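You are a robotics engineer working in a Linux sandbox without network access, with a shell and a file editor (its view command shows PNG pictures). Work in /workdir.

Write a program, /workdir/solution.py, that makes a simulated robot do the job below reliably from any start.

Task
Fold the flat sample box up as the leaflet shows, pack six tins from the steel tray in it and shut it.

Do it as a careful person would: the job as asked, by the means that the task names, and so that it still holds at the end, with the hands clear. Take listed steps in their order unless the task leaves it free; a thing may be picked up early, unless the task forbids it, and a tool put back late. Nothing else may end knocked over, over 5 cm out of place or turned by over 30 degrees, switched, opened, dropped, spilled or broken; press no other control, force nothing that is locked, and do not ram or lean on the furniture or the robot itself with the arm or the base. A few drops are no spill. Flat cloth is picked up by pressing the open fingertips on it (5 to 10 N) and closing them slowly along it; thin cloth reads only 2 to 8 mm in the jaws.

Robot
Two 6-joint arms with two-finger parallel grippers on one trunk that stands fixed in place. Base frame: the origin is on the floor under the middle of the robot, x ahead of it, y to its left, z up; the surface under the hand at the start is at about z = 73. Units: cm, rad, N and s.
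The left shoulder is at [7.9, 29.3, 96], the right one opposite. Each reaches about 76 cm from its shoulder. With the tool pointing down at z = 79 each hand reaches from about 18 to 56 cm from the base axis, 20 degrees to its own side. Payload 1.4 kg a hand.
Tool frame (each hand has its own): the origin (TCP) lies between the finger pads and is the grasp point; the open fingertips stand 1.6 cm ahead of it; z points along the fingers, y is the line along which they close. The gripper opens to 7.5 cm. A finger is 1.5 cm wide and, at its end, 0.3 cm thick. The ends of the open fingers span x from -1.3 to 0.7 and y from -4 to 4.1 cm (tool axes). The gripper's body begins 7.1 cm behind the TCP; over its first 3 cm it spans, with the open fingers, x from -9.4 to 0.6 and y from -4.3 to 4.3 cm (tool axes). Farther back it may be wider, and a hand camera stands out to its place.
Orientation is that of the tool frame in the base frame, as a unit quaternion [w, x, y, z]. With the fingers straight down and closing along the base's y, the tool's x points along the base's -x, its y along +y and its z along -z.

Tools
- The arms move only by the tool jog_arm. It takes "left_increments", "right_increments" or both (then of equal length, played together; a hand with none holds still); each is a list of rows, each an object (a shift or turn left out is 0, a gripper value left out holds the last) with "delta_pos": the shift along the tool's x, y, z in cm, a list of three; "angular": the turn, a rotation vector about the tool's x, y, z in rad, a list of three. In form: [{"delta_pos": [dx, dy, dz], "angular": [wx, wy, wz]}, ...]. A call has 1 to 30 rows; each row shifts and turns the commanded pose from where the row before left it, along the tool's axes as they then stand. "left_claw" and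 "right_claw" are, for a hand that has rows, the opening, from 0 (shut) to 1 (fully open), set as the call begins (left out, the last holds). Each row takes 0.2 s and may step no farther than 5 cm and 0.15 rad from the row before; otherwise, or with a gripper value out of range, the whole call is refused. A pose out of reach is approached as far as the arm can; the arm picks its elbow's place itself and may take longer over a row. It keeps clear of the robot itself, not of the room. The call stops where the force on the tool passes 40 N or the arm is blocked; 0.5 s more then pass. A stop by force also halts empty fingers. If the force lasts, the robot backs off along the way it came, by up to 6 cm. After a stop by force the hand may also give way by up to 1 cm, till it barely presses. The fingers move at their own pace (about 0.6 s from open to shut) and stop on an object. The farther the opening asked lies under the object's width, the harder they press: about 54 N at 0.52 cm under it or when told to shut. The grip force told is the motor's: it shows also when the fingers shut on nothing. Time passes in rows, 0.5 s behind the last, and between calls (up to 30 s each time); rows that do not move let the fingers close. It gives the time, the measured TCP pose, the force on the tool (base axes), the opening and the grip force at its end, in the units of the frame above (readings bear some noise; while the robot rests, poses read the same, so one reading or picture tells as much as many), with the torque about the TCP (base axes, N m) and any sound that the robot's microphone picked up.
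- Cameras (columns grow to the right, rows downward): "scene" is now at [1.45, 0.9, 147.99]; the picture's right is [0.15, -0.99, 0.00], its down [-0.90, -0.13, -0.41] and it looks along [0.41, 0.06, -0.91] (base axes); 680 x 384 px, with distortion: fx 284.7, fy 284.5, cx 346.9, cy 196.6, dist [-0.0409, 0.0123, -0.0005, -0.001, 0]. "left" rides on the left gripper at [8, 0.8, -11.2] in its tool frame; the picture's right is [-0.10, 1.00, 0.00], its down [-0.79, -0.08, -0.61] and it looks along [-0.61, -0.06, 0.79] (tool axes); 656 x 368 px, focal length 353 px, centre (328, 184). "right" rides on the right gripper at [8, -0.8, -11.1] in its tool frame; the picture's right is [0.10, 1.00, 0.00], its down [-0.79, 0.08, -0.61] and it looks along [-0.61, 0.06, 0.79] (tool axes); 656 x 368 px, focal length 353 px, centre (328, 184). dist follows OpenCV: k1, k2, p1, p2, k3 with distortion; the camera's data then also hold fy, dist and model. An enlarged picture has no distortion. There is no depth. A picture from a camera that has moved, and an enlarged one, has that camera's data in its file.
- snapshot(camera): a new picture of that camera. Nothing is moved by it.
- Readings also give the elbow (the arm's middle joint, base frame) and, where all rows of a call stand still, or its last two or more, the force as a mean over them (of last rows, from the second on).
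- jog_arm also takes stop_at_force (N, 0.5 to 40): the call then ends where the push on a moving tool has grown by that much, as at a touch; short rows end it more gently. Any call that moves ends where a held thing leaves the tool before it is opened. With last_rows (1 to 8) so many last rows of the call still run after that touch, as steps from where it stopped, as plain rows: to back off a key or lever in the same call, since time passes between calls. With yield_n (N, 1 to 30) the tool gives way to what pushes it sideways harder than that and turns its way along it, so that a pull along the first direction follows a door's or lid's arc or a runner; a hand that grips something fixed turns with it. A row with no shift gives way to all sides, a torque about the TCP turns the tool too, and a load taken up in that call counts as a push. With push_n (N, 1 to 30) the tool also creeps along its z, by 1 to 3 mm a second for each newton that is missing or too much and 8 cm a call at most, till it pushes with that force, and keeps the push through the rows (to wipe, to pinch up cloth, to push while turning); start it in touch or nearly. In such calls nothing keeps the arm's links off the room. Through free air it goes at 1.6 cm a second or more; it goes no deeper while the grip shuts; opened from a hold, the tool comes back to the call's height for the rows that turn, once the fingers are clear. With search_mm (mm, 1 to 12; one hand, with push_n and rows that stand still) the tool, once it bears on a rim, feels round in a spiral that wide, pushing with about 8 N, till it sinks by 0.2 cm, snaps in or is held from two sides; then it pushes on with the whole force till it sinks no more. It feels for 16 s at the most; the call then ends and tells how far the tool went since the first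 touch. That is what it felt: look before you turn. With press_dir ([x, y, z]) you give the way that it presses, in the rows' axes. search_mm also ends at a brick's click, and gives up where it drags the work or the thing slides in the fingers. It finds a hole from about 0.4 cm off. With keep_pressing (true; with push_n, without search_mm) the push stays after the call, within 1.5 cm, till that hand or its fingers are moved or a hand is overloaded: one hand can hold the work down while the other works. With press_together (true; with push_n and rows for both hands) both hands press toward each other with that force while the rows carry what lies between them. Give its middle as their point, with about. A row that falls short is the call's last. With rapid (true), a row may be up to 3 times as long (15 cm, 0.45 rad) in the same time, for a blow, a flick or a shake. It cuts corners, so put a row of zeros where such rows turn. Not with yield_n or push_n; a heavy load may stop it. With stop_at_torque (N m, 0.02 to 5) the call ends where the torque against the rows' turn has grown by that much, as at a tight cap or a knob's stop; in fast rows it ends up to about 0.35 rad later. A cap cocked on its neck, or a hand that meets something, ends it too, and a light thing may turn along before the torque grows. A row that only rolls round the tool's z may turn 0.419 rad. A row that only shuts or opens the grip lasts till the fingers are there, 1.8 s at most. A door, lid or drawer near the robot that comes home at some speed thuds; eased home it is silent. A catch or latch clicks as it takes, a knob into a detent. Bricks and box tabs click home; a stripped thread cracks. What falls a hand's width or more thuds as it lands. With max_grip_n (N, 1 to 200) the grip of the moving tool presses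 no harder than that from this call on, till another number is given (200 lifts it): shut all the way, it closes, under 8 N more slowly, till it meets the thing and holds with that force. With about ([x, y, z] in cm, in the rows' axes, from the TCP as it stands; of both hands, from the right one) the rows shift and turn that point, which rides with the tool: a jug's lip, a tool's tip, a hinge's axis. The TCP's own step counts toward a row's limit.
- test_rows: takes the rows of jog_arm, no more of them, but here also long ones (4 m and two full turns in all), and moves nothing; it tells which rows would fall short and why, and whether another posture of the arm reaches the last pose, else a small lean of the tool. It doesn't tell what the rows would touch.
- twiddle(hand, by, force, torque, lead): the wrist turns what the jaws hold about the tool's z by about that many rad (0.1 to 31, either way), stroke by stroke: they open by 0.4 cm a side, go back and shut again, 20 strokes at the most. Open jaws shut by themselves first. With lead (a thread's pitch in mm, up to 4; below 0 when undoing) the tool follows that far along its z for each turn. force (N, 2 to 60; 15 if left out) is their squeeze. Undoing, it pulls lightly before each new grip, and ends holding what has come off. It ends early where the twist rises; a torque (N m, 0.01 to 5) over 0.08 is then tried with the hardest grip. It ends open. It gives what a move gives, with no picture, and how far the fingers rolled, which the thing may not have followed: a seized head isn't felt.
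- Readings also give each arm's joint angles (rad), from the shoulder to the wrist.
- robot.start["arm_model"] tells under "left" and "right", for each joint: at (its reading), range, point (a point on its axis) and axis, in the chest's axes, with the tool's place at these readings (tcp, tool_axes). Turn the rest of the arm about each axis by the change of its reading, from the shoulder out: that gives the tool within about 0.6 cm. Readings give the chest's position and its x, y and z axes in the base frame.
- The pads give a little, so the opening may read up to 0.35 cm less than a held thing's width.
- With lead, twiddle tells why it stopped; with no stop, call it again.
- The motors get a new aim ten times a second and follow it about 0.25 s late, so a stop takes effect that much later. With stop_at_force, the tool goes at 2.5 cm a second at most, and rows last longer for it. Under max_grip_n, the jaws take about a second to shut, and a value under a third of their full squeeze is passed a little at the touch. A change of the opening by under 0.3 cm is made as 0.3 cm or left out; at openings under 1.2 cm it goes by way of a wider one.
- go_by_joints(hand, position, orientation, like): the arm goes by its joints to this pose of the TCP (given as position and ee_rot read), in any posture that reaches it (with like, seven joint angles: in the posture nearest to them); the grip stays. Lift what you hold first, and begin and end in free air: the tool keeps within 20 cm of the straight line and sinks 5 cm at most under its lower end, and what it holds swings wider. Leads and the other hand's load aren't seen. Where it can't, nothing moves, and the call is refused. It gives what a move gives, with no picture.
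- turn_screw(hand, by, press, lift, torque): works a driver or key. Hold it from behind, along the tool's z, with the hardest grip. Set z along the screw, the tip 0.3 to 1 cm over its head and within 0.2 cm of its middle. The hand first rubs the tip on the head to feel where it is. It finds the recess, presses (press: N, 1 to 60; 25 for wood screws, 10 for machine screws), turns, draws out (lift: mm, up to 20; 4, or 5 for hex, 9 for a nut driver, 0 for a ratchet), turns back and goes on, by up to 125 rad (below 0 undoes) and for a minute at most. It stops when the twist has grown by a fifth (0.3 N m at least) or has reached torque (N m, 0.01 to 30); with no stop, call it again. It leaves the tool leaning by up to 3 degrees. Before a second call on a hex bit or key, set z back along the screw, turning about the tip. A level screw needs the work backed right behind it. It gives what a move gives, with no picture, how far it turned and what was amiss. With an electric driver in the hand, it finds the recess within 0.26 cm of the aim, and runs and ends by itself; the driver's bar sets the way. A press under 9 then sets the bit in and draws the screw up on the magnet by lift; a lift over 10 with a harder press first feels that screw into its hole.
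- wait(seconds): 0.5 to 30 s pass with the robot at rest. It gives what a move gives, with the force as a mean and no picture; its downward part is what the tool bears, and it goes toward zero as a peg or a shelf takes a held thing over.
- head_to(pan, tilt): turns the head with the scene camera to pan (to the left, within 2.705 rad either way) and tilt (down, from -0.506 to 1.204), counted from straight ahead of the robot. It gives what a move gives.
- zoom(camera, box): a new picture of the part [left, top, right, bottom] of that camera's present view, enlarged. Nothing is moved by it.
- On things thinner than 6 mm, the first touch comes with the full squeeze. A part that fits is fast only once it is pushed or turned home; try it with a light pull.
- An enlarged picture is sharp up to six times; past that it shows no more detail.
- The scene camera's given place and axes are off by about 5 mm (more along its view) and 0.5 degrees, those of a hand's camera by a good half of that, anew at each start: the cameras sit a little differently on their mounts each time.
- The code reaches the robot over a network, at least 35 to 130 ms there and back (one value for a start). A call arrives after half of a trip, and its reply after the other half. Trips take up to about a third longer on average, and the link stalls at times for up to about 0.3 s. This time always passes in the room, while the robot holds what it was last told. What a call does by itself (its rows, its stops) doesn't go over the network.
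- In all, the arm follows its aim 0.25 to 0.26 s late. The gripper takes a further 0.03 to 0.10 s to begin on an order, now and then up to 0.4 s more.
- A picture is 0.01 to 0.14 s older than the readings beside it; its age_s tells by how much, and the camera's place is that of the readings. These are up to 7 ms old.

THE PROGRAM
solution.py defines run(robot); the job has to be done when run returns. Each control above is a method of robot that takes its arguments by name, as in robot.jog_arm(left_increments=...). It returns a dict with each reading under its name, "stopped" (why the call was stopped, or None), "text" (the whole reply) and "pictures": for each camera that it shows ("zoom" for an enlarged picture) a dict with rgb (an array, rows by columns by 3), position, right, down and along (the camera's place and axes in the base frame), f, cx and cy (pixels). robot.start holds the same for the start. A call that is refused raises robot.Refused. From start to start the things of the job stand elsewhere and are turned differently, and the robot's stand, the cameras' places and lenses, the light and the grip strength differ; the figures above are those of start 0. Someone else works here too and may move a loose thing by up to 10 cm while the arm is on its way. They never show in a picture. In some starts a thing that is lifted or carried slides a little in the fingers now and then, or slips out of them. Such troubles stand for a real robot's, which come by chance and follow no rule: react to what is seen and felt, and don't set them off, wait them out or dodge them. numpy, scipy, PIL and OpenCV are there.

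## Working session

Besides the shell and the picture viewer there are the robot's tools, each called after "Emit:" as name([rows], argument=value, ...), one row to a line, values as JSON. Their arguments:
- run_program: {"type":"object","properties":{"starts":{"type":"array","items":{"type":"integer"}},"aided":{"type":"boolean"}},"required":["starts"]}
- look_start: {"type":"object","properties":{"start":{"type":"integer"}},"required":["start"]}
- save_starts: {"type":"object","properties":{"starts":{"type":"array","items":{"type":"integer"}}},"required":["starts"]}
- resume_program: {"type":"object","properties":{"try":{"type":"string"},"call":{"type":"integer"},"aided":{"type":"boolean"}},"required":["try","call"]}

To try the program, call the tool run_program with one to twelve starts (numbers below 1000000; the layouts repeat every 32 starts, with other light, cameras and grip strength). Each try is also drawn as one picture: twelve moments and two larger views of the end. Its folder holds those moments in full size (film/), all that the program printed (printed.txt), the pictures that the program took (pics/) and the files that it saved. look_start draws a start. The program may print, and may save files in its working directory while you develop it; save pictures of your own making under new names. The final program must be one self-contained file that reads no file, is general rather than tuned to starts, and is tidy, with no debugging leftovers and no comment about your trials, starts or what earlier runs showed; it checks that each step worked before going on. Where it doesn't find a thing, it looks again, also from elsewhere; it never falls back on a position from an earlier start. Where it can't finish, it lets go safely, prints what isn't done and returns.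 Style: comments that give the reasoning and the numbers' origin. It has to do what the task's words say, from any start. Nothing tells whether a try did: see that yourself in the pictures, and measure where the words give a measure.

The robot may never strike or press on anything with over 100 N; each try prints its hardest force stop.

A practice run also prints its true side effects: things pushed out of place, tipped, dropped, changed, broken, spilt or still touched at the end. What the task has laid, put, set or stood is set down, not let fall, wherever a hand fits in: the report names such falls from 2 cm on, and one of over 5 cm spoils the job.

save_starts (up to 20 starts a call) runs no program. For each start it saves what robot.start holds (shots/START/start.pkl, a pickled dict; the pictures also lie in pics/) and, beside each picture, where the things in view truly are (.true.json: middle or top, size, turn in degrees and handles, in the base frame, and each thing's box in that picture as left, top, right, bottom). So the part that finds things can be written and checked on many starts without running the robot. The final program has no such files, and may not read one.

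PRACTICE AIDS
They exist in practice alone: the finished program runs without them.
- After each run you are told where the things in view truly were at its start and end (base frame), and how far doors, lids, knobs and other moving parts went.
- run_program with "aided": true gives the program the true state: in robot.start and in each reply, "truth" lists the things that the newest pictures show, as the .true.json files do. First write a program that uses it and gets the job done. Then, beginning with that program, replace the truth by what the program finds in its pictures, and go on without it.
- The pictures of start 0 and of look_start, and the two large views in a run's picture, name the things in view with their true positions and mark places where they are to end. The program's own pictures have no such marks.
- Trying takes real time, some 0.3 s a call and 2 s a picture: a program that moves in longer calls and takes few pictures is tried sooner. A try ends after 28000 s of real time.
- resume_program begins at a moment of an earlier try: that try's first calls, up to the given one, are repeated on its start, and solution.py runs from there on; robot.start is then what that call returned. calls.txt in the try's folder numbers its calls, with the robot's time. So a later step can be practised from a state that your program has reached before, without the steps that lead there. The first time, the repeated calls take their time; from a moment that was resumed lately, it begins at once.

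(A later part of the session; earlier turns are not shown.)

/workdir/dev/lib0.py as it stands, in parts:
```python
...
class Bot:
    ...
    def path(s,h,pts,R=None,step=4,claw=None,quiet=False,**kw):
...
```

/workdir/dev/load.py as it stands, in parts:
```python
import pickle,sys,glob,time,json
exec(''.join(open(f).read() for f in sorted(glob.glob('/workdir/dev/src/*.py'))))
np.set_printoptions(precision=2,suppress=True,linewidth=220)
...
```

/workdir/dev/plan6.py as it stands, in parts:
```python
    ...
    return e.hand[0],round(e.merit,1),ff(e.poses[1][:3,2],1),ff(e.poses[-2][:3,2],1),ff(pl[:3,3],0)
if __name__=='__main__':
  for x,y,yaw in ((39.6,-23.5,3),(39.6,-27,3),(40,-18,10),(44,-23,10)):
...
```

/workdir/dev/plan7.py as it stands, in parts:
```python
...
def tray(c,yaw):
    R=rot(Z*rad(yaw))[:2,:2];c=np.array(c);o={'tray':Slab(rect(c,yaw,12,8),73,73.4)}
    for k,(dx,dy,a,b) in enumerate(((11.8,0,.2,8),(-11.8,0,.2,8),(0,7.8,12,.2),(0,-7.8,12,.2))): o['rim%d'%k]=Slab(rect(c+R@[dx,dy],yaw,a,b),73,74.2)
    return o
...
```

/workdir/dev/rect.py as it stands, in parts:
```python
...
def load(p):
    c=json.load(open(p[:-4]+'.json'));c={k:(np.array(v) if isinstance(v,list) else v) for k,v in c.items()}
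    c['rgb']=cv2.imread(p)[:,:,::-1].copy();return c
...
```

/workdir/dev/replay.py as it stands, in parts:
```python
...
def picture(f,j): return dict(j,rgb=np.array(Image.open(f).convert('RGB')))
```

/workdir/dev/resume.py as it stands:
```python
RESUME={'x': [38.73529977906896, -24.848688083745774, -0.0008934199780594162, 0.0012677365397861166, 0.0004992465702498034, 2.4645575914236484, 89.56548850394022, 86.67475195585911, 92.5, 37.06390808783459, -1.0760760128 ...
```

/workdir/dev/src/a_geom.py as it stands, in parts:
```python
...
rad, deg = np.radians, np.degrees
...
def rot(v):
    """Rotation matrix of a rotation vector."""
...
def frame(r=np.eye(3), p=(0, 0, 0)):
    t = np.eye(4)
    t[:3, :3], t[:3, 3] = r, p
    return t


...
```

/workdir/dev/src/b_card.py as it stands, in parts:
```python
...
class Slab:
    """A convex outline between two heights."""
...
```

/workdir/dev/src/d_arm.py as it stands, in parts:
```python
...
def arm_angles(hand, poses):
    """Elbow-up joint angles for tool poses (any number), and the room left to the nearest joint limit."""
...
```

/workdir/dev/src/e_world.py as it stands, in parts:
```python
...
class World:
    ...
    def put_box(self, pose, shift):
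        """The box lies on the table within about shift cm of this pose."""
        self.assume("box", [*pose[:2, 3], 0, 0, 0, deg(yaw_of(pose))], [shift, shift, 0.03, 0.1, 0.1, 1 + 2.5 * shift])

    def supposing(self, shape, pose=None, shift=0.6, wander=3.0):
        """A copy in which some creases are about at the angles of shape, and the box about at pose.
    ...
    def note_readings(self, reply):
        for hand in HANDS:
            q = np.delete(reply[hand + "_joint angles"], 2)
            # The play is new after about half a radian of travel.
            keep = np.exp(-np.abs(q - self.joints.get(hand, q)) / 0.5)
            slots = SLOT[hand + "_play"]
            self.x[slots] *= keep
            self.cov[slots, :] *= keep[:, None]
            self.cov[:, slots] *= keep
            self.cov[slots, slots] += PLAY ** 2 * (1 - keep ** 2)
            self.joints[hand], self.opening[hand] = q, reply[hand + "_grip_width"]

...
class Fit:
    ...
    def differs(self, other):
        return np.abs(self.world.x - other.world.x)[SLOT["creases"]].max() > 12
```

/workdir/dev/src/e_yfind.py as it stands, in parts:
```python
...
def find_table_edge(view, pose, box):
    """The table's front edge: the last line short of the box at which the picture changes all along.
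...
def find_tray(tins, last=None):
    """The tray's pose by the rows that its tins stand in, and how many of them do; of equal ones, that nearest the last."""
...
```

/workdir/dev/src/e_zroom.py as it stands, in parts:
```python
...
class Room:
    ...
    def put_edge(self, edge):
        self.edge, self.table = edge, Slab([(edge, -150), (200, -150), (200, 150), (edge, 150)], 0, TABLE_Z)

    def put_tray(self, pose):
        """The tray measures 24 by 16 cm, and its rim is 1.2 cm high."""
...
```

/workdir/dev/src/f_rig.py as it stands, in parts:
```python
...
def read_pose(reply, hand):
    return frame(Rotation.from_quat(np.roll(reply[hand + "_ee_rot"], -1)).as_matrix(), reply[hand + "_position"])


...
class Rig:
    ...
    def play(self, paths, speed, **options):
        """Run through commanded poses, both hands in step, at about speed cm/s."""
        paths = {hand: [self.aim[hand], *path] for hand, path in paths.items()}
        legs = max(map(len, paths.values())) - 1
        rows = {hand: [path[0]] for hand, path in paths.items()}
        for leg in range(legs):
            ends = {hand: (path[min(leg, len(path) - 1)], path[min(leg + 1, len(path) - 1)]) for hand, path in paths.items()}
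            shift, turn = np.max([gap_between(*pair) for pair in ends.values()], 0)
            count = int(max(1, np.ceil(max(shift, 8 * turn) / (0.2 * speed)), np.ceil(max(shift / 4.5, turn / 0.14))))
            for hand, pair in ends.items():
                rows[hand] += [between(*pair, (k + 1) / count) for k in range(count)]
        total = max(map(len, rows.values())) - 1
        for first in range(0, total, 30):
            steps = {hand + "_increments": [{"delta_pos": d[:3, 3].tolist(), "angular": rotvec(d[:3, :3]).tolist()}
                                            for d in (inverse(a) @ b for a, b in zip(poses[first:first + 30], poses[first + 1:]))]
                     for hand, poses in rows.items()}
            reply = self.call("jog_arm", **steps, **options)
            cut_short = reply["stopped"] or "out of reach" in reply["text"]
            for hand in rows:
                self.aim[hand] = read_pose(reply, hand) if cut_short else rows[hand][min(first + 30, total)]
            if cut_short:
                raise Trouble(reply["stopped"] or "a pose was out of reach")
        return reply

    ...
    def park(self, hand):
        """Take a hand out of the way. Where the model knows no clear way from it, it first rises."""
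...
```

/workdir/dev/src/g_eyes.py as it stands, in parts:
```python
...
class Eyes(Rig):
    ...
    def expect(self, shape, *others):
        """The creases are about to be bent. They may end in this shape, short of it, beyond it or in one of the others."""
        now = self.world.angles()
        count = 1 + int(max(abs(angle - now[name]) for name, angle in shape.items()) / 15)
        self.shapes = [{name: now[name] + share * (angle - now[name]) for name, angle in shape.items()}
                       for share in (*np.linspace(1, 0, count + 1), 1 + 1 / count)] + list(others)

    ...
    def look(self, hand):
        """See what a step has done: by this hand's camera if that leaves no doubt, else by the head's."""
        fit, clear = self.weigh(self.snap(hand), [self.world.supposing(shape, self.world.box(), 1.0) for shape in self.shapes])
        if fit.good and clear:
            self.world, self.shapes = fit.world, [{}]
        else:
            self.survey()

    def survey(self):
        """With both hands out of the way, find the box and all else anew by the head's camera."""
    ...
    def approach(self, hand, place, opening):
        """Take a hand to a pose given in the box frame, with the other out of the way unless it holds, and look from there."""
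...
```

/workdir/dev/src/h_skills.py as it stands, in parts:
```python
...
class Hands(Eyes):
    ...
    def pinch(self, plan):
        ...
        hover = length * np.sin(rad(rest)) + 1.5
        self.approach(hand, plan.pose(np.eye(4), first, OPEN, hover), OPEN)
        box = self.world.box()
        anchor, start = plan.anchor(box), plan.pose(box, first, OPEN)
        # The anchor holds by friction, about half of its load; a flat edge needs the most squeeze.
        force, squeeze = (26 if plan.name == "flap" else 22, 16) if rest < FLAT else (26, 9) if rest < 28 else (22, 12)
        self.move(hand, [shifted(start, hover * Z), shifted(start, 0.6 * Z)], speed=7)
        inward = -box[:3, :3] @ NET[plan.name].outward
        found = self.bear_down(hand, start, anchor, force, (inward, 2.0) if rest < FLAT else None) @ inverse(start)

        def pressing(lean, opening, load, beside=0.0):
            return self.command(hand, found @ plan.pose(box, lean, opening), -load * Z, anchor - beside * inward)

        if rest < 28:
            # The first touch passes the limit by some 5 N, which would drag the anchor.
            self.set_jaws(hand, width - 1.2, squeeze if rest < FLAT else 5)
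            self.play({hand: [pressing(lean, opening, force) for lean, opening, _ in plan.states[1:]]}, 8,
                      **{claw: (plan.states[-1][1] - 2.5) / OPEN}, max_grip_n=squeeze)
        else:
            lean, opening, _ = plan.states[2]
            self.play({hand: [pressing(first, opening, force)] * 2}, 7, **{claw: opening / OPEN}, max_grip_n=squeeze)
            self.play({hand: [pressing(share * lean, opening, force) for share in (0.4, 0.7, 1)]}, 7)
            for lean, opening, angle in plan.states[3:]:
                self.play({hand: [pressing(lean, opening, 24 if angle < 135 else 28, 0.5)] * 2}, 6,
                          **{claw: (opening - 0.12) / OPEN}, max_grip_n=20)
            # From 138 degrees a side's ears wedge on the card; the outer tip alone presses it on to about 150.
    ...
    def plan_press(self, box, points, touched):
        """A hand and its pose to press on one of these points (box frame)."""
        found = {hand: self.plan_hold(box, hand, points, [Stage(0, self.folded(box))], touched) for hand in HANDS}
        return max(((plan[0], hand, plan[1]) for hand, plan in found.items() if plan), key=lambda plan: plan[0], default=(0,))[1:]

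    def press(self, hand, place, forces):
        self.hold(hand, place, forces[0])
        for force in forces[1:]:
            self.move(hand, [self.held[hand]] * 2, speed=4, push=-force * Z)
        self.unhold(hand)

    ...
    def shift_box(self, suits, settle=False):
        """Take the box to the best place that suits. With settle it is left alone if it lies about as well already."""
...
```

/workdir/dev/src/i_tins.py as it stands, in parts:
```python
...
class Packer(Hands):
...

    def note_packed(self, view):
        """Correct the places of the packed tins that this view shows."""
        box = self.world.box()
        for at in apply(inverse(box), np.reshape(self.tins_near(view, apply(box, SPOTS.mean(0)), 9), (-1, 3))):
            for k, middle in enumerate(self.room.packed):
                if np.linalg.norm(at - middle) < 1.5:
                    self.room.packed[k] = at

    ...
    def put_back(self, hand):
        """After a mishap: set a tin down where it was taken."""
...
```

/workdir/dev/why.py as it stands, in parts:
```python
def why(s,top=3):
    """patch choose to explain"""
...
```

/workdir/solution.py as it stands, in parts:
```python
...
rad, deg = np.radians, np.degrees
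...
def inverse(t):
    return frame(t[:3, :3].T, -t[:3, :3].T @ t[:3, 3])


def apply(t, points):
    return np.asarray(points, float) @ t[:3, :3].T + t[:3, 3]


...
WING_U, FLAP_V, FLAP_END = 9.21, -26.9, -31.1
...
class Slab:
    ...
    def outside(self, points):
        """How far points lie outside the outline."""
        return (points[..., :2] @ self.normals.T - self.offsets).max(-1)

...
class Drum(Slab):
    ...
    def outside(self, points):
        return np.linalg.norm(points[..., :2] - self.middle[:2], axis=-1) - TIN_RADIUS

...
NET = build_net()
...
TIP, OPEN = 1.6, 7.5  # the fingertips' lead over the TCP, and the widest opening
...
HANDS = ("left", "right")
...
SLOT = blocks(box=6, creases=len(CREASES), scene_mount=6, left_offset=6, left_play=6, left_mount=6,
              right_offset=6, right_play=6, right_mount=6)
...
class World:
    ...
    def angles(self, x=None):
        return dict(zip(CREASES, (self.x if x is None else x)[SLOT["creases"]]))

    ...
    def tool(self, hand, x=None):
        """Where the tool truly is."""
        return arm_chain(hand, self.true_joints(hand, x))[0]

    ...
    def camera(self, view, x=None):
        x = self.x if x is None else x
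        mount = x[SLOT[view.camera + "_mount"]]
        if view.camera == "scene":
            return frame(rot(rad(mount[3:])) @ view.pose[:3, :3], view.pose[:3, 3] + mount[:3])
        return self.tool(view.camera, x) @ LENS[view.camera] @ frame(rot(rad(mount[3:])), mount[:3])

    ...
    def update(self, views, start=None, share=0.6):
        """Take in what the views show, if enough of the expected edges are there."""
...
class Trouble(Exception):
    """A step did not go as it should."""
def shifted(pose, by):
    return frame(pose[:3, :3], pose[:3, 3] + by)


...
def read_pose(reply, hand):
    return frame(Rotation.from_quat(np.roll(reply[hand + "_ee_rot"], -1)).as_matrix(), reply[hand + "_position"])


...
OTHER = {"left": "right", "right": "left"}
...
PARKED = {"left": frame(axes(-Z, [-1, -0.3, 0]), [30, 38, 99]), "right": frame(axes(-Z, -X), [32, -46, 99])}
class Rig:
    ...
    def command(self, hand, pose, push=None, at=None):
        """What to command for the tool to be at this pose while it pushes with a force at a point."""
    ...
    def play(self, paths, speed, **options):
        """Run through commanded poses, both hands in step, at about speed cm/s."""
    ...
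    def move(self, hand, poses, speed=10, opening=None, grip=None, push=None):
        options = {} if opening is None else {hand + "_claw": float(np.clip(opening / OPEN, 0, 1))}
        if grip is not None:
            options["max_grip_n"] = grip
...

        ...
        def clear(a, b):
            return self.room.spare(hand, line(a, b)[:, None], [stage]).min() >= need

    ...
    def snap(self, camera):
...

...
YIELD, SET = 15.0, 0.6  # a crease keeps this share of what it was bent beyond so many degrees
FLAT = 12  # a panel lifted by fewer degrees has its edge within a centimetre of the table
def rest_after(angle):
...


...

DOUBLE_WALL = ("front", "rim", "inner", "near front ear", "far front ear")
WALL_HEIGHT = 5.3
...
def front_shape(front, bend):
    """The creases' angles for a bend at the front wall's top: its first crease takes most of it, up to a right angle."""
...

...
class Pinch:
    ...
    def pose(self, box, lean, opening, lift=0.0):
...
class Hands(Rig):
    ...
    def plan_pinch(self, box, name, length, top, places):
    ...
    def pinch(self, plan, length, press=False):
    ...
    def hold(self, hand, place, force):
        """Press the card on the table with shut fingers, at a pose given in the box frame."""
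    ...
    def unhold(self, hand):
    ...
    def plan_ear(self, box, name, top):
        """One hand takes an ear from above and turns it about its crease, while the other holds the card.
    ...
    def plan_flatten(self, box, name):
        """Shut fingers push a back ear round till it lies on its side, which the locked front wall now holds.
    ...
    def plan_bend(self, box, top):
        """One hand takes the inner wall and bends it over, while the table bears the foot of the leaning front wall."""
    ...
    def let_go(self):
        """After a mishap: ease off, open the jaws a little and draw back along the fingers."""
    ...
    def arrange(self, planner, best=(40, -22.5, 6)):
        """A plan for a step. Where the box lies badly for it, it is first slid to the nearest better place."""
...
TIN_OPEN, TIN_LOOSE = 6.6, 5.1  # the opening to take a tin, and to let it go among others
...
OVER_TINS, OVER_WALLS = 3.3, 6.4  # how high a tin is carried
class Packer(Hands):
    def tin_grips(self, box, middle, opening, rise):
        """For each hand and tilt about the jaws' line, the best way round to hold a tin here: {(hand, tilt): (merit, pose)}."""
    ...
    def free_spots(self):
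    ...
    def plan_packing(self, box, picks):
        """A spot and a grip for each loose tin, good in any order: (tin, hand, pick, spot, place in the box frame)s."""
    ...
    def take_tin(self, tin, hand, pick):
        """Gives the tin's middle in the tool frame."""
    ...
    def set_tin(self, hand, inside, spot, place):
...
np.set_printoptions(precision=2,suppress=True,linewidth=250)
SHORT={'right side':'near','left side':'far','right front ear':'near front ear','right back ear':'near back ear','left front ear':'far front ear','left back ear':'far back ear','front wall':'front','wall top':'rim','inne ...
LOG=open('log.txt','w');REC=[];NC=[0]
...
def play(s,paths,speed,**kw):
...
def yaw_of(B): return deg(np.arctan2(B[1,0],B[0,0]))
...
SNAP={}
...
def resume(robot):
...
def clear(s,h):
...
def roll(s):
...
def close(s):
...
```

```bash
cd /workdir; cat > dev/ed.py <<'E'
class F:
    def __init__(s,name): s.p='/workdir/dev/src/'+name+'.py';s.s=open(s.p).read()
    def sub(s,a,b):
        assert s.s.count(a)==1,(a,s.s.count(a));s.s=s.s.replace(a,b);s.save();return s
    def cut(s,a,b,new):
        i=s.s.index(a);j=s.s.index(b,i) if b else len(s.s);s.s=s.s[:i]+new+s.s[j:];s.save();return s
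    def save(s): open(s.p,'w').write(s.s)
E
python3 - <<'E'
import sys;sys.path.insert(0,'dev')
from ed import F
F('e_zroom').sub('''        self.edge, self.table = None, None
''','''        self.put_edge(0)
''')
f=F('g_eyes')
f.sub('for hand in HANDS if self.room.table else ():','for hand in HANDS:')
f.sub('''        self.head = None
''','''        self.head = None
        self.first_sight = None  # the head's first view, and the box's pose in it
''')
f.sub('''                if not self.room.table:
                    self.room.put_edge(find_table_edge(wide, self.world.camera(wide), self.world.box()))
''','''                # The edge is sought before the box comes near it, but with all that is known of the camera by now.
                first, box = self.first_sight = self.first_sight or (wide, self.world.box())
                self.room.put_edge(find_table_edge(first, self.world.camera(first), box))
''')
f=F('h_skills')
f.sub('''        self.approach(hand, plan.pose(np.eye(4), first, OPEN, hover), OPEN)
''','''        self.unhold(OTHER[hand])
        self.approach(hand, plan.pose(np.eye(4), first, OPEN, hover), OPEN)
''')
f.sub('''        shapes = [{}] + [front_shape(*step[:2]) for step in course]
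''','''        rest = self.angle("rim", "inner")
        shapes = [{}] + [front_shape(front, max(bend, rest + 12)) for front, bend, _, _ in course]
''')
f.sub('''    def folded(self, box''','''    def angle(self, *names):
        return sum(self.world.angles()[name] for name in names)

    def folded(self, box''')
f.sub('''        angles = self.world.angles()
        front, rest = angles["front"], angles["rim"] + angles["inner"]
        low, after''','''        front, rest = self.angle("front"), self.angle("rim", "inner")
        low, after''')
f.sub('''        angles = self.world.angles()
        front, rest = angles["front"], angles["rim"] + angles["inner"]
        rising''','''        front, rest = self.angle("front"), self.angle("rim", "inner")
        rising''')
f=F('i_tins')
f.cut('    def plan_packing','    def tins_near','''    def plan_packing(self, box):
        """A spot and a grip for each loose tin that can be had: (tin, hand, pick, opening, spot, place in the box frame)s.

        The grips are good in any order, but for tins that stand badly in the box: those come first.
        """
        room, spots, places = self.room, self.free_spots(), []
        packed, loose = room.packed, room.loose
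        astray = [NET["floor"].outside(apply(inverse(self.world.box()), tin)) < 0 for tin in loose]
        room.loose = [tin for tin, inside in zip(loose, astray) if not inside]
        for k, spot in enumerate(spots):
            room.packed = [*packed, *np.delete(spots, k, 0)]
            places.append(self.tin_grips(box, apply(box, spot), TIN_LOOSE, OVER_WALLS) if all(places) else {})
        room.packed, room.loose = packed, loose
        if not all(places):
            return None
        openings = [TIN_LOOSE + 0.4 if inside else TIN_OPEN for inside in astray]
        picks = [self.tin_grips(box, tin, opening, 5) for tin, opening in zip(loose, openings)]
        options = [[max(((pick[key][0] + place[key][0], key) for key in pick if key in place), default=(-99, None))
                    for place in places] for pick in picks]
        plan = []
        for n, k in zip(*linear_sum_assignment([[merit for merit, _ in row] for row in options], maximize=True)):
            key = options[n][k][1]
            if key:
                plan.insert(0 if astray[n] else len(plan), (loose[n], key[0], picks[n][key][1], openings[n], spots[k], inverse(box) @ places[k][key][1]))
        return plan

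''')
f.cut('        box, picks, openings =','        self.survey()','''        for tin, hand, pick, opening, spot, place in self.arrange(self.plan_packing):
            self.set_tin(hand, self.take_tin(tin, hand, pick, opening), spot, place)
''')
f.sub('''        if not self.room.loose:
            raise Trouble("no loose tin is to be seen")
''','''        self.survey()
        if not self.room.loose:
            raise Trouble("no loose tin is to be seen")
''')
E
cat > dev/src/j_job.py <<'E'


# ---------------------------------------------------------------- the job
class Unfinished(Exception):
    """A step could not be done, so those after it can't be either."""


SHUT = {"back": 88, "lid": 93, "flap": 87}  # the lid's top then lies level on the walls


class Job(Packer):
    def __init__(self, robot):
        super().__init__(robot)
        self.tab_presses = 0

    def pursue(self, what, attempt, measure, wanted, least, tries):
        """Attempt a step till the measure of it is as wanted. The least will do, if one more attempt doesn't better it."""
        spare = 1
        for _ in range(tries):
            if measure() >= wanted or measure() >= least and not spare:
                return
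            try:
                enough = measure() >= least
                attempt()
                spare -= enough
            except Trouble as trouble:
                print(f"While {what}: {trouble}.")
                self.recover()
        if measure() < least:
            raise Unfinished(what)

    def recover(self):
        """Let go of everything and look afresh."""
        for _ in range(3):
            with suppress(Trouble):
                self.let_go()
                for hand in list(self.carrying):
                    self.put_back(hand)
                return self.survey()
        raise Unfinished("finding the box")

    def begin(self):
        self.play({hand: [self.command(hand, PARKED[hand])] for hand in HANDS}, 20)
        self.survey()

    def fold_in_jaws(self, name):
        parts = ("rim", "inner") if name == "rim" else (name,)
        plan = self.arrange(lambda box: self.plan_pinch(box, name, self.angle(*parts)))
        top = plan.states[-1][2]
        if name == "rim":  # two creases in a row spring back twice as far
            self.expect({"rim": 0.75 * rest_after(top - YIELD), "inner": 0.25 * rest_after(top - YIELD)})
        elif name in SIDES and top > 130:  # pressed home, which bends its ears back a little
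            self.expect({name: 82, f"{name} front ear": -8, f"{name} back ear": -8})
        else:
            self.expect({name: rest_after(top)})
        self.pinch(plan)
        self.look(plan.hand)

    def raise_side(self, name):
        # A side is folded in four goes, from these angles; the box is first put where all can be reached.
        rests = [rest for rest in (0, 17, 36, 64) if rest > self.angle(name) - 8]
        if self.angle(name) < FLAT:
            for _ in range(2):
                if not self.shift_box(lambda box: all(self.plan_pinch(box, name, rest) for rest in rests), settle=True):
                    break
        self.fold_in_jaws(name)

    def fold_ear(self, name):
        turn, place = self.arrange(lambda box: self.plan_ear(box, name, 165))
        self.hold(OTHER[turn.hand], place, 18)
        self.expect({name: 80, NET[name].parent: 84})
        self.turn(turn)
        self.look(turn.hand)

    def front_progress(self):
        """0: the front wall is flat; 1: its end is lifted; 2: it leans; 3: its top is bent over; 4: it is doubled."""
        front, bend = self.angle("front"), self.angle("rim", "inner")
        if front > 80 and bend > 160:
            return 4
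        if front > 20 and bend > 40:
            return 3
        return 2 if front > 28 else 1 if bend > 14.5 else 0

    def scoop_front(self):
        push, place = self.arrange(self.plan_scoop)
        self.hold(OTHER[push.hand], place, 22)
        self.expect({"front": 42, "rim": self.angle("rim") + 3, "inner": self.angle("inner") + 2})
        poses = self.push(push)
        self.move(push.hand, [*poses[-2:], shifted(poses[-1], 3 * Z + self.world.box()[:3, 1])])
        self.look(push.hand)

    def bend_front(self):
        turn = self.arrange(lambda box: self.plan_bend(box, 112))
        self.unhold(OTHER[turn.hand])
        self.expect({"front": self.angle("front") - 5, "rim": 43, "inner": 8})
        self.turn(turn)
        self.look(turn.hand)

    def roll_front(self):
        push, place = self.arrange(self.plan_roll)
        self.hold(OTHER[push.hand], place, 22)
        square = dict.fromkeys(("near", "far", "near front ear", "far front ear"), 89)
        self.expect({"front": 90, "rim": 76, "inner": 103, **square}, {"front": 50, "rim": 50, "inner": 40, **square})
        self.roll(push)
        self.look(push.hand)

    def double_front(self):
        (lambda: self.fold_in_jaws("rim"), self.scoop_front, self.bend_front, self.roll_front)[self.front_progress()]()

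    def seat_tabs(self):
        """Press on the wall's top till both tabs have clicked: in the middle first, then over each tab."""
        point = np.array([[(0, 5.3, -5.3)[self.tab_presses % 3], 7.25, WALL_HEIGHT + 0.1]])
        hand, place = self.arrange(lambda box: self.plan_press(box, point, DOUBLE_WALL))
        self.expect({"front": 89, "rim": 87, "inner": 92})
        self.press(hand, place, (10, 18, 26, 33))
        self.tab_presses += 1
        self.look(hand)

    def flatten_ear(self, name):
        push, place = self.arrange(lambda box: self.plan_flatten(box, name))
        self.hold(OTHER[push.hand], place, 14)
        self.expect({name: 93})
        poses = self.push(push)
        self.move(push.hand, [*poses[-3:], shifted(poses[-1], 5 * Z)], speed=8)
        self.look(push.hand)

    def lid_progress(self):
        """0: the back wall lies flat; 1: it leans; 2: the lid is ajar with its flap inside; 3: it is shut."""
        slope = self.angle("back", "lid")
        if self.angle("flap") > 70 and slope > 160:
            return 3 if slope > 175 else 2
        return int(self.angle("back") > 25)

    def lift_lid(self):
        turn, place = self.arrange(self.plan_lift)
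        self.hold(OTHER[turn.hand], place, 20)
        self.expect({"back": 37, "lid": 0, "flap": self.angle("flap")})
        self.turn(turn)

    def close_lid(self):
        push, place, tuck = self.arrange(self.plan_close)
        self.hold(tuck.hand, place, 16)
        flap = self.angle("flap")
        self.expect(SHUT, {"back": 87, "lid": 80, "flap": 85}, {"back": 87, "lid": 88, "flap": flap}, {"back": 50, "lid": 53, "flap": flap})
        self.close(push, tuck)

    def press_lid(self):
        points = apply(self.folded(np.eye(4))["lid"], [[u, FLAP_V + 2, 0] for u in (0, 3, -3)])
        hand, place = self.arrange(lambda box: self.plan_press(box, points, ("lid", "flap")))
        self.expect(SHUT)
        self.press(hand, place, (10, 14))

    def shut_lid(self):
        (self.lift_lid, self.close_lid, self.press_lid)[self.lid_progress()]()
        self.survey()

    def steps(self):
        """The job in the leaflet's order: what is being done, the attempt, its measure, the wanted and least measure, the tries."""
        def by_angle(what, attempt, name, *rest):
            return what, lambda: attempt(name), lambda: self.angle(name), *rest

        ears = [f"{side} {end} ear" for end in ("back", "front") for side in ("far", "near")]
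        return [("finding the box", self.begin, lambda: bool(self.first_sight), 1, 1, 2),
                *(by_angle(f"raising the {name} side", self.raise_side, name, 76, 66, 11) for name in SIDES),
                *(by_angle(f"folding the {name} in", self.fold_ear, name, 70, 60, 5) for name in ears),
                ("doubling the front wall", self.double_front, self.front_progress, 4, 4, 14),
                ("locking the tabs", self.seat_tabs, lambda: self.tab_presses and self.clicks + self.tab_presses / 2, 2.5, 1.5, 6),
                # Wings and flap can only be creased against the table, so before the back wall rises.
                *(by_angle(f"folding the {name} in", self.fold_in_jaws, name, 86, 80, 10) for name in ("far wing", "near wing")),
                by_angle("folding the flap in", self.fold_in_jaws, "flap", 42, 36, 8),
                *(by_angle(f"pressing the {name} home", self.flatten_ear, name, 87, 80, 4) for name in ears[:2]),
                ("packing the tins", self.pack, lambda: len(self.room.packed), TIN_COUNT, TIN_COUNT, 8),
                ("shutting the lid", self.shut_lid, self.lid_progress, 3, 3, 9)]


def run(robot):
    job = Job(robot)
    steps = job.steps()
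    try:
        while steps:
            job.pursue(*steps[0])
            steps.pop(0)
        print("The box is folded, holds six tins and is shut.")
    except Unfinished as step:
        print(f"Failed at {step}. Not done: " + "; ".join(what for what, *_ in steps) + ".")
        job.let_go()
    for hand in HANDS:
        with suppress(Trouble):
            job.park(hand)
E
cat > dev/lab2.py <<'E'

import pickle,time,base64,zlib,traceback
np.set_printoptions(precision=2,suppress=True,linewidth=250)
SHORT={'right side':'near','left side':'far','right front ear':'near front ear','right back ear':'near back ear','left front ear':'far front ear','left back ear':'far back ear','front wall':'front','wall top':'rim','inner wall':'inner','back wall':'back','lid':'lid','lid flap':'flap','right lid wing':'near wing','left lid wing':'far wing'}
LOG=open('log.txt','w');NC=[0];SNAP={};LOOKS=[];TRUTH={};T0=time.time();STEP=[0]
def log(*a): print(NC[0],*a,file=LOG,flush=True)
def ff(v,n=1): return ','.join('%.*f'%(n,x) for x in np.ravel(v))
def sh(k): return k.replace(' front ear','F').replace(' back ear','B').replace(' wing','W')
def wrap(cls,name):
    def deco(f):
        old=getattr(cls,name);setattr(cls,name,lambda s,*a,**k:f(old,s,*a,**k))
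    return deco
def state(s): return {k:v for k,v in s.__dict__.items() if k not in('robot','last','first_sight')}
@wrap(Rig,'call')
def _(old,s,name,**kw):
    try: r=old(s,name,**kw)
    finally: NC[0]+=1
    if r.get('truth') and r.get('pictures'):
        tr=r['truth'];TRUTH['a']={SHORT.get(t['name'][16:],t['name']):t['now'] for t in tr if 'now' in t}
        for t in tr:
            if t['name']=='flat sample box': TRUTH['b']=[*t['centre'][:2],(t['yaw']+360)%360-180]
    ex=[l for l in r['text'].split('\n') if l and not l.startswith(('left_','right_','chest','head','t:')) and 'allow a turn' not in l and 'so far' not in l]
    if ex and (name=='jog_arm' or 'heard' in r['text']): log('TEXT',ex)
    return r
@wrap(Rig,'play')
def _(old,s,paths,speed,**kw):
    try: return old(s,paths,speed,**kw)
    finally:
        for h in paths:
            r=s.last;B=s.world.box();T=inverse(B)@s.world.tool(h);R=B[:3,:3]
            log(h[0],'tip',ff(apply(T,TIP*Z)),'z',ff(T[:3,2],2),'e',ff((read_pose(r,h)[:3,3]-s.aim[h][:3,3])@R),'F',ff(np.array(r[h+'_wrist_force'])@R,0),'M',ff(np.array(r[h+'_moment'])@R,2),'w',r[h+'_grip_width'],round(r[h+'_gripper_force']))
FITS=[]
@wrap(World,'fit')
def _(old,s,*a,**k):
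    f=old(s,*a,**k);FITS.append(f);return f
@wrap(Eyes,'masked')
def _(old,s,camera,picture):
    LOOKS.append((NC[0],camera,{k:v for k,v in picture.items() if k!='rgb'},pickle.dumps(state(s)),dict(TRUTH)));return old(s,camera,picture)
def tell(s,tag):
    w=s.world;a=w.angles();t=TRUTH.get('a',{});f=[f for f in FITS if f.world is w] or FITS[-1:]
    rv=[g.score for g in FITS if f and g.differs(f[-1])]
    log(tag,*['%s%d/%d w%d/%d s%d%s'%('' if f.good else 'BAD ',len(f.found),len(f.expected),f.wrong,f.card,f.score,' r%d'%max(rv) if rv else '') for f in f[-1:]],'box',ff(w.x[SLOT['box']][[0,1,5]]),ff(TRUTH.get('b',[])),
        ' '.join('%s=%.0f%s'%(sh(k),a[k],'/%.0f'%t[k] if k in t else '') for k in a if abs(a[k])>1.5 or abs(t.get(k,0))>1.5));FITS.clear()
def told(name,tag):
    @wrap(Eyes,name)
    def _(old,s,*a,**k):
        if FITS and name=='place_box': tell(s,'UNSURE')
        try: return old(s,*a,**k)
        finally:
            if FITS: tell(s,tag+' '+(a[0][0] if isinstance(a[0],str) else ''))
told('check','check');told('look','LOOK');told('place_box','SURVEY');told('calibrate','CAL')
@wrap(Eyes,'count_tins')
def _(old,s,*a):
    n=old(s,*a);r=s.room
    log('TINS',n,'edge %.1f'%r.edge,'tray',None if r.tray is None else ff([*r.tray[:2,3],deg(yaw_of(r.tray))%180],0),'stand',[ff([*k.outline.min(0),*k.outline.max(0)],0) for k in r.standing],'loose',len(r.loose),'packed',[ff(p[:2]) for p in r.packed]);return n
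def say(p):
    if isinstance(p,Pinch): return '%s %s along %s flip %d skew %d back %.1f top %.0f'%(p.name,p.hand,p.along,p.flip,p.skew,p.back,p.states[-1][2])
    if isinstance(p,Push): return '%s m%.1f z %s'%(p.hand,p.merit,ff(p.poses[1][:3,2]))
    if isinstance(p,np.ndarray): return 'at '+ff(p[:3,3],0)+' z '+ff(p[:3,2]) if p.ndim==2 else ff(p)
    if isinstance(p,list): return ' '.join('%s:%s>%s'%(q[1][0],ff(q[0][:2],0),ff(q[4][:2],0)) for q in p)
    return ' | '.join(map(say,p)) if isinstance(p,tuple) else str(p)
@wrap(Hands,'arrange')
def _(old,s,planner):
    p=old(s,planner);log('PLAN',say(p));return p
for nm in('drag','slide'):
    @wrap(Hands,nm)
    def _(old,s,h,p,goal,nm=nm):
        log('PLAN',nm,h,say(p),'to',ff([*goal[:2,3],deg(yaw_of(goal))]));return old(s,h,p,goal)
@wrap(Job,'pursue')
def _(old,s,what,attempt,*a):
    def att():
        SNAP[NC[0]]=pickle.dumps((state(s),what,s.first_sight and s.room.edge));log('STEP',what,'t=%d real=%d'%(s.last['t'],time.time()-T0))
        if len(SNAP)%5==0: dump()
        try: attempt()
        except Trouble as e: log('TROUBLE',e,[f.name for f in traceback.extract_tb(e.__traceback__) if f.name not in('_','<lambda>','att')]);raise
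    if STOP and what.startswith(STOP): raise Unfinished('stop')
    return old(s,what,att,*a)
STOP=None
def dump(): pickle.dump(SNAP,open('snap.pkl','wb'));pickle.dump(LOOKS,open('looks.pkl','wb'))
for c in (World,Room,Slab,Drum): c.__module__='solmod'
import sys,types
sys.modules['solmod']=types.ModuleType('solmod');sys.modules['solmod'].__dict__.update(World=World,Room=Room,Slab=Slab,Drum=Drum)
_run=run
def run(robot):
    if 'RESUME' in globals():
        d,what,edge=pickle.loads(zlib.decompress(base64.b64decode(RESUME[1])));NC[0]=RESUME[0]
        @wrap(Job,'__init__')
        def _(old,s,robot): old(s,robot);s.__dict__.update(d);s.first_sight=True
        @wrap(Job,'steps')
        def _(old,s):
            st=old(s);s.first_sight=None;return st[[x[0] for x in st].index(what):]
        globals()['find_table_edge']=lambda *a:edge
    try: _run(robot)
    finally: log('END real=%d'%(time.time()-T0));dump()
E
cat > dev/mk.sh <<'E'
#!/bin/bash
# dev build: dev/mk.sh [extra files]; final: dev/mk.sh final
cd /workdir
if [ "$1" = final ]; then cat dev/src/*.py > solution.py; else cat dev/src/*.py dev/lab2.py $(for e in "$@"; do echo dev/$e.py; done) > solution.py; fi
python3 -c "import ast;ast.parse(open('solution.py').read())"; python3 -m pyflakes solution.py 2>/dev/null | head
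E
cat > dev/res.py <<'E'
# python3 dev/res.py run call -> dev/resume.py
import pickle,sys,glob,zlib,base64
d=pickle.load(open(glob.glob('/workdir/runs/%s*/snap.pkl'%sys.argv[1])[0],'rb'))[int(sys.argv[2])]
open('/workdir/dev/resume.py','w').write('RESUME=(%s,%r)\n'%(sys.argv[2],base64.b64encode(zlib.compress(d))))
E
cat > dev/g.sh <<'E'
#!/bin/bash
# dev/g.sh RUN [from] [to] [regex]
d=$(ls -d /workdir/runs/$1* | tail -1); awk -v a=${2:-0} -v b=${3:-99999} '$1>=a&&$1<=b' $d/log.txt | grep -E "${4:-PLAN|LOOK|SURVEY|UNSURE|TEXT|TROUBLE|CAL|BAD|TINS|END}" | cut -c1-${W:-220}
E
dev/mk.sh; python3 -c "import pyflakes" ; python3 --version
```

```text
Python 3.13.15Traceback (most recent call last):
  File "<string>", line 1, in <module>
    import pyflakes
ModuleNotFoundError: No module named 'pyflakes'
```

```bash
cd /workdir; python3 - <<'E'
import sys;sys.path.insert(0,'dev')
from ed import F
f=F('j_job')
f.sub('''lambda: self.tab_presses and self.clicks + self.tab_presses / 2, 2.5, 1.5, 6),''','''lambda: self.tab_presses >= (1 if self.clicks >= 2 else 3), 1, 1, 6),''')
E
ls shots/10 shots/10/pics; python3 -c "
import json
d=json.load(open('/workdir/shots/10/pics/000_scene.true.json'))
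for t in (d if isinstance(d,list) else d.get('things',d)): print({k:v for k,v in t.items() if k!='box'}) if not t['name'].startswith('flat sample box ') else 0
" | cut -c1-250
```

```text
shots/10:
pics
start.pkl

shots/10/pics:
000_left.json
000_left.png
000_left.true.json
000_right.json
000_right.png
000_right.true.json
000_scene.json
000_scene.png
000_scene.true.json
{'name': 'flat sample box', 'centre': [38.3, -23.4, 73.1], 'size': [19.3, 15.3, 0.3], 'yaw': -177.0, 'tilt': 0, 'foot_top_z': [73.0, 73.3]}
{'name': 'tin', 'centre': [41.4, 8.4, 74.5], 'size': [4.6, 4.6, 2.2], 'yaw': 61.0, 'tilt': 0, 'foot_top_z': [73.4, 75.6]}
{'name': 'tin', 'centre': [51.5, 12.2, 74.5], 'size': [4.6, 4.6, 2.2], 'yaw': 38.0, 'tilt': 0, 'foot_top_z': [73.4, 75.6]}
{'name': 'tin', 'centre': [37.7, 18.5, 74.5], 'size': [4.6, 4.6, 2.2], 'yaw': 130.0, 'tilt': 0, 'foot_top_z': [73.4, 75.6]}
{'name': 'tin', 'centre': [48.3, 5.3, 74.5], 'size': [4.6, 4.6, 2.2], 'yaw': 15.0, 'tilt': 0, 'foot_top_z': [73.4, 75.6]}
{'name': 'tin', 'centre': [44.6, 15.3, 74.5], 'size': [4.6, 4.6, 2.2], 'yaw': 84.0, 'tilt': 0, 'foot_top_z': [73.4, 75.6]}
{'name': 'tin', 'centre': [34.5, 11.6, 74.5], 'size': [4.6, 4.6, 2.2], 'yaw': 107.0, 'tilt': 0, 'foot_top_z': [73.4, 75.6]}
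```

```bash
cd /workdir; cat > dev/fake.py <<'E'
import sys,os,pickle,glob,time,json
os.makedirs('/tmp/fk%s'%sys.argv[1],exist_ok=True);os.chdir('/tmp/fk%s'%sys.argv[1])
os.environ['OMP_NUM_THREADS']=os.environ['OPENBLAS_NUM_THREADS']='1'
exec(''.join(open(f).read() for f in sorted(glob.glob('/workdir/dev/src/*.py')))+open('/workdir/dev/lab2.py').read())
exec(open('/workdir/dev/why.py').read())
EDGE={**dict.fromkeys((0,11,16,21,24),20),**dict.fromkeys((1,2,5,8,9,10,15,17,22,30),25),**dict.fromkeys((6,12,13,14,18,19,23,25,26,28),30),**dict.fromkeys((3,4,7,20,27,29,31),35)}
def layout(n):
    T=[t for f in glob.glob('/workdir/shots/%d/pics/*.true.json'%n) for d in [json.load(open(f))] for t in (d if isinstance(d,list) else d['things'])]
    b=[t for t in T if t['name']=='flat sample box'][0];tins=[np.array(c) for c in {tuple(t['centre']) for t in T if t['name']=='tin'}]
    tray,c=find_tray(tins);assert c==len(tins)>=3,(n,c,len(tins))
    return frame(rot(Z*rad(b['yaw']+180)),[*b['centre'][:2],73]),tray
class Fake:
    class Refused(Exception): pass
    def __init__(s,n):
        s.start=pickle.load(open('/workdir/shots/%d/start.pkl'%n,'rb'));s.r={k:v for k,v in s.start.items() if k!='pictures'};s.r['text']='';s.T={h:read_pose(s.r,h) for h in HANDS}
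    def jog_arm(s,**k):
        r=s.r=dict(s.r,text='')
        for h in HANDS:
            for row in k.get(h+'_increments',[]):
                s.T[h]=s.T[h]@frame(rot(row['angular']),row['delta_pos']);r['t']+=0.2
                if arm_angles(h,s.T[h])[1]<-0.03: r['text']='out of reach';log('REACH',h,ff(arm_angles(h,s.T[h])[0],2))
            r[h+'_position']=s.T[h][:3,3].tolist();r[h+'_ee_rot']=np.roll(Rotation.from_matrix(s.T[h][:3,:3]).as_quat(),1).tolist()
            r[h+'_joint angles']=np.insert(arm_angles(h,s.T[h])[0],2,0).tolist();r[h+'_wrist_force']=[0,0,0]
            if h+'_claw' in k: r[h+'_grip_width']=round(max(7.5*k[h+'_claw'],4.5 if h in JOB.carrying or k.get('max_grip_n')==45 else 0),2)
        return r
def make(n):
    global JOB
    B,tray=layout(n);s=JOB=Job(Fake(n));s.world.put_box(B,0.1);s.room.put_edge(EDGE[n]);s.room.put_tray(tray);s.room.loose=list(apply(tray,TRAY_SLOTS))
    x=B[0,3]+21;s.room.standing=[Slab([(x,B[1,3]-20),(x+20,B[1,3]-20),(x+20,B[1,3]+20),(x,B[1,3]+20)],73,100)]
    def look(h=None):
        sh_=dict(s.shapes[0])
        if 'rim' in sh_ and len(sh_)==2: r=10.5 if s.angle('rim','inner')<5 else 16.5;sh_={'rim':.78*r,'inner':.22*r}
        if sh_.get('flap',0)>46 and len(sh_)==1: sh_={'flap':48}
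        s.world=s.world.supposing(sh_);s.shapes=[{}]
    def survey():
        for h in HANDS: s.park(h)
        look();s.first_sight=True
    def bear(h,pose,at,force,split=None):
        s.play({h:[s.command(h,pose,-force*Z,at)]},4);s.last[h+'_wrist_force']=[0,0,13];return pose
    s.look=look;s.survey=survey;s.check=lambda h:None;s.snap=lambda h:None;s.bear_down=bear;s.note_packed=lambda v:0;s.tins_near=lambda v,m,r:[m];s.clicks=2
    s.calibrated=set(HANDS);f=s.force;s.force=lambda h:np.array([0,0,13. if h in s.held else 0])
    return s
if __name__=='__main__':
  for n in map(int,sys.argv[2:]):
    LOG=open('log%d.txt'%n,'w');NC[0]=0;s=make(n);t=time.time();res='OK';B=s.world.box()
    sys.stdout=LOG
    try:
        for st in s.steps(): s.pursue(*st)
        for h in HANDS: s.park(h)
    except Unfinished as e: res='FAIL '+str(e);pickle.dump(state(s)|dict.fromkeys(('look','survey','check','snap','bear_down','note_packed','tins_near','force')),open('fail%d.pkl'%n,'wb'))
    sys.stdout=sys.__stdout__;LOG.flush();L=open('log%d.txt'%n).read().split('\n')
    print(n,'e',EDGE[n],ff([*B[:2,3],deg(yaw_of(B))],0),res,NC[0],'calls %ds'%(time.time()-t),[l.split()[2][0]+l.split()[3][0]+l.split()[-1] for l in L if 'PLAN drag' in l or 'PLAN slide' in l],sorted({l for l in L if l.startswith('While')}),flush=True)
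E
python3 - <<'E'
import re
s=open('/workdir/dev/lab2.py').read()
s=s.replace("if k not in('robot','last','first_sight')}","if k not in('robot','last','first_sight') and not callable(v)}")
open('/workdir/dev/lab2.py','w').write(s)
E
(timeout 550 python3 dev/fake.py a 10 0 &  timeout 550 python3 dev/fake.py b 3 1; wait) 2>&1 | tail -20
```

```text
10 e 25 38,-23,3 OK 378 calls 20s [] []
0 e 20 35,-18,17 OK 413 calls 73s ['dr36.0,-22.5,17.0', 'sr37.5,-22.5,6.0', 'sr37.5,-22.5,-8.0', 'sr37.5,-22.5,6.0', 'sr40.5,-21.0,-8.0'] []
```

```bash
cd /workdir; grep -E "STEP|PLAN|TROUBLE|REACH" /tmp/fkb/log3.txt | cut -c1-160 | head -30; grep -E "STEP|PLAN [ds]" /tmp/fka/log0.txt | cut -c1-120 | grep -B1 "PLAN"; python3 - <<'E'
import sys;sys.argv=['x','c'];exec(open('/workdir/dev/fake.py').read().split("if __name__")[0])
for n in range(32):
    try:
        B,t=layout(n);print(n,EDGE[n],ff([*B[:2,3],deg(yaw_of(B))],0),'|',ff([*t[:2,3],deg(yaw_of(t))%180],0),end=' ;  ')
    except AssertionError as e: print(e,end=' ; ')
E
```

```text
0 STEP finding the box t=0 real=0
1 STEP raising the near side t=4 real=0
1 PLAN near right along -2.5 flip -1 skew 0 back 2.1 top 44
8 STEP raising the near side t=13 real=73
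8 PLAN near right along 2.5 flip -1 skew 25 back 2.2 top 79
15 STEP raising the near side t=21 real=73
15 PLAN near right along 0 flip -1 skew 12 back 3.0 top 120
23 STEP raising the near side t=27 real=73
23 PLAN slide right at -11,0,3 z 0.5,0.0,-0.9 | at -13,0,7 z 0.5,0.0,-0.9 to 43.5,-22.5,6.0
31 PLAN near right along 2.5 flip -1 skew 12 back 4.6 top 138
43 STEP raising the far side t=57 real=74
43 PLAN far right along 0 flip 1 skew 0 back 2.1 top 44
50 STEP raising the far side t=64 real=74
50 PLAN far right along 0 flip 1 skew 0 back 2.2 top 79
57 STEP raising the far side t=70 real=74
57 PLAN far right along 0 flip 1 skew 0 back 3.0 top 120
65 STEP raising the far side t=77 real=74
65 PLAN far right along 0 flip 1 skew 0 back 4.6 top 138
77 STEP folding the far back ear in t=87 real=74
77 PLAN right m-1.0 z 0.1,0.4,-0.9 | at -3,15,2 z -0.0,-0.3,-1.0
88 STEP folding the near back ear in t=107 real=75
88 PLAN right m0.4 z 0.1,0.0,-1.0 | at -2,10,2 z 0.1,-0.2,-1.0
100 STEP folding the far front ear in t=127 real=76
100 PLAN slide right at -10,0,4 z 0.1,0.0,-1.0 | at -10,0,8 z 0.1,0.0,-1.0 to 43.5,-24.0,6.0
109 PLAN right m0.2 z -0.1,0.0,-1.0 | at -3,16,2 z 0.3,-0.6,-0.7
119 STEP folding the near front ear in t=163 real=78
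119 PLAN right m0.4 z 0.1,-0.0,-1.0 | at 5,16,2 z -0.1,-0.7,-0.7
131 STEP doubling the front wall t=186 real=80
131 PLAN rim right along -2.7 flip 1 skew -12 back 1.8 top 41
140 STEP doubling the front wall t=196 real=80
1 STEP raising the near side t=4 real=20
1 PLAN drag right at 0,0,2 z 0.0,0.0,-1.0 to 36.0,-22.5,17.0
--
42 STEP raising the far side t=41 real=22
42 PLAN slide right at -10,0,4 z 0.1,0.0,-1.0 | at -11,0,8 z 0.1,0.0,-1.0 to 37.5,-22.5,6.0
--
83 STEP folding the far back ear in t=79 real=23
83 PLAN slide right at -10,0,4 z 0.1,0.0,-1.0 | at -11,0,8 z 0.1,0.0,-1.0 to 37.5,-22.5,-8.0
--
112 STEP folding the far front ear in t=124 real=36
112 PLAN slide right at -10,0,4 z 0.1,0.0,-1.0 | at -10,0,8 z 0.1,0.0,-1.0 to 37.5,-22.5,6.0
--
352 STEP packing the tins t=405 real=64
352 PLAN slide right at -10,0,4 z 0.0,0.0,-1.0 | at -10,0,8 z 0.0,0.0,-1.0 to 40.5,-21.0,-8.0
0 20 35,-18,17 | 41,16,67 ;  1 25 46,-3,-15 | 44,26,12 ;  2 25 46,-8,-16 | 44,30,46 ;  3 35 49,-10,2 | 59,23,137 ;  4 35 51,-14,8 | 48,17,94 ;  5 25 41,-16,-7 | 49,17,84 ;  6 30 43,-10,-6 | 58,27,12 ;  7 35 49,-17,31 | 52,16,27 ;  8 25 40,-9,26 | 51,18,146 ;  9 25 39,-16,22 | 43,19,92 ;  10 25 38,-23,3 | 43,12,155 ;  11 20 33,-8,13 | 34,28,151 ;  12 30 48,-20,2 | 52,15,13 ;  13 30 47,-27,35 | 45,12,56 ;  14 30 45,-5,-25 | 53,22,171 ;  15 25 44,-13,-6 | 45,17,156 ;  16 20 37,-9,-8 | 41,29,7 ;  17 25 44,-16,14 | 47,20,2 ;  18 30 42,-26,-4 | 47,16,47 ;  19 30 44,-16,-27 | 55,18,46 ;  20 35 54,-14,-29 | 56,21,98 ;  21 20 35,-17,-22 | 34,15,171 ;  22 25 42,-8,-4 | 50,24,169 ;  23 30 46,-27,-6 | 46,15,74 ;  24 20 40,-14,13 | 38,20,5 ;  25 30 44,-6,-27 | 56,25,91 ;  26 30 49,-25,-4 | 56,8,29 ;  27 35 51,-24,-28 | 57,11,130 ;  28 30 52,-25,6 | 45,10,118 ;  29 35 52,-13,-3 | 55,19,2 ;  30 25 44,-30,9 | 37,2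,0 ;  31 35 49,-10,-27 | 57,21,139 ;  
```

```bash
cd /workdir; cat > dev/map.py <<'E'
import sys;args=sys.argv[1:];sys.argv=['x','m'];exec(open('/workdir/dev/fake.py').read().split("if __name__")[0])
s=make(10);s.room.tray_parts=[];s.room.loose=[];s.room.standing=[]
for h in HANDS: s.play({h:[s.command(h,PARKED[h])]},20)
def put(**a): s.world=s.world.supposing({k.replace('_',' '):v for k,v in a.items()})
def at(x,y,yaw): return frame(rot(Z*rad(yaw)),[x,y,73])
def grid(f,xs,ys,yaws):
    print('   '+''.join(('yaw %d'%w).ljust(len(ys)+2) for w in yaws),'y',ys)
    for x in xs: print('%2d '%x+'  '.join(''.join(f(at(x,y,w)) for y in ys) for w in yaws),flush=True)
def pin(name,rest):
    def f(B):
        p=s.plan_pinch(B,name,rest);return '.' if not p else (p.hand[0].upper() if p.skew==0 else p.hand[0] if abs(p.skew)==12 else '~')
    return f
def pl(fn):
    def f(B):
        p=fn(B)
        if not p: return '.'
        p=p[0] if isinstance(p,tuple) else p
        return p.hand[0].upper() if p.merit>0 else p.hand[0]
    return f
exec(args[0])
E
python3 dev/map.py "
s.room.put_edge(35)
for r in (0,17,36,64):
    print('near',r);grid(pin('near',r),(42,44,45,46,48),(-30,-26,-22,-18,-14,-10),(-28,-14,0,14,30))
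"
```

```text
near 0
   yaw -28 yaw -14 yaw 0   yaw 14  yaw 30   y (-30, -26, -22, -18, -14, -10)
42 RRRRRR  ......  ......  ......  RRRRRR
44 RRRRRR  RRRRRR  ......  RRRRRR  RRRRRR
45 RRRRRR  RRRRRR  RRRRRR  RRRRRR  RRRRRR
46 RRRRRR  RRRRRR  RRRRRR  RRRRRR  RRRRRR
48 RRRRRR  RRRRRR  RRRRRR  RRRRRR  RRRRRR
near 17
   yaw -28 yaw -14 yaw 0   yaw 14  yaw 30   y (-30, -26, -22, -18, -14, -10)
42 RRRRRr  ......  ......  ......  RRRRr~
44 RRRRRr  RRrrrr  ......  RRr~~~  RRRr~~
45 RRRRRR  RRRrrr  rrrrrr  Rrr.~~  RRRr~~
46 rrRRrr  rRRrrr  .rrrrr  rr....  rRr~~~
48 rrrrrr  ~rr~~~  ..~~~~  ~~....  rrr~.~
near 36
   yaw -28 yaw -14 yaw 0   yaw 14  yaw 30   y (-30, -26, -22, -18, -14, -10)
42 RRRRRR  ......  ......  ......  RRRRRR
44 RRRRRR  RRRRRR  RRRRRR  RRRRRR  RRRRRR
45 RRRRRR  RRRRRR  RRRRRR  RRRRRR  RRRRRR
46 RRRRRR  RRRRRR  RRRRRR  RRRRRR  RRRRRR
48 RRRRRR  RRRRRr  RRRRRR  RRRRRr  RRRRR~
near 64
   yaw -28 yaw -14 yaw 0   yaw 14  yaw 30   y (-30, -26, -22, -18, -14, -10)
42 RRRRRR  RRRRrr  RRRRrr  RRrr.~  RRRr~~
44 rRRRRr  rRRrrr  .rrrrr  rr....  RRr.~~
45 rrrrrr  rrrr~~  ......  r.....  rRr.~~
46 rrrrrr  rrrr~~  ......  r.....  rrr..~
48 r~rrrr  ..rr~~  ......  ......  rr....
```

```bash
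cd /workdir; python3 dev/map.py "
G=((38,40,42,44,46),(-28,-25,-22,-19,-16),(-8,0,8,16,26))
s.room.put_edge(35 if 0 else 25);put(near=80)
for r in (0,64):
    print('far',r);grid(pin('far',r),*G)
put(far=84,near_front_ear=80,far_front_ear=80,near_back_ear=80,far_back_ear=80)
for r in (0,10.5,13):
    print('rim',r);put(rim=r*.8,inner=r*.2);grid(pin('rim',r),*G)
put(rim=13,inner=4);print('scoop');grid(pl(s.plan_scoop),*G)
put(front=42,rim=16,inner=6);print('bend');grid(pl(lambda B:s.plan_bend(B,112)),*G)
put(front=37,rim=43,inner=8);print('roll');grid(pl(s.plan_roll),*G)
" > /tmp/m1.txt & python3 dev/map.py "
G=((38,40,42,44,46),(-28,-25,-22,-19,-16),(-8,0,8,16,26))
s.room.put_edge(25);put(near=80,far=84)
for e in ('far back ear','near back ear','far front ear','near front ear'):
    print(e);grid(pl(lambda B:s.plan_ear(B,e,165)),*G);put(**{e:80})
" > /tmp/m2.txt; wait; cat /tmp/m1.txt /tmp/m2.txt | sed 's/ y (-28.*//'
```

```text
Still running in the background as job /tmp/bash_jobs.1000/4201a92037be (pid 9955).
```

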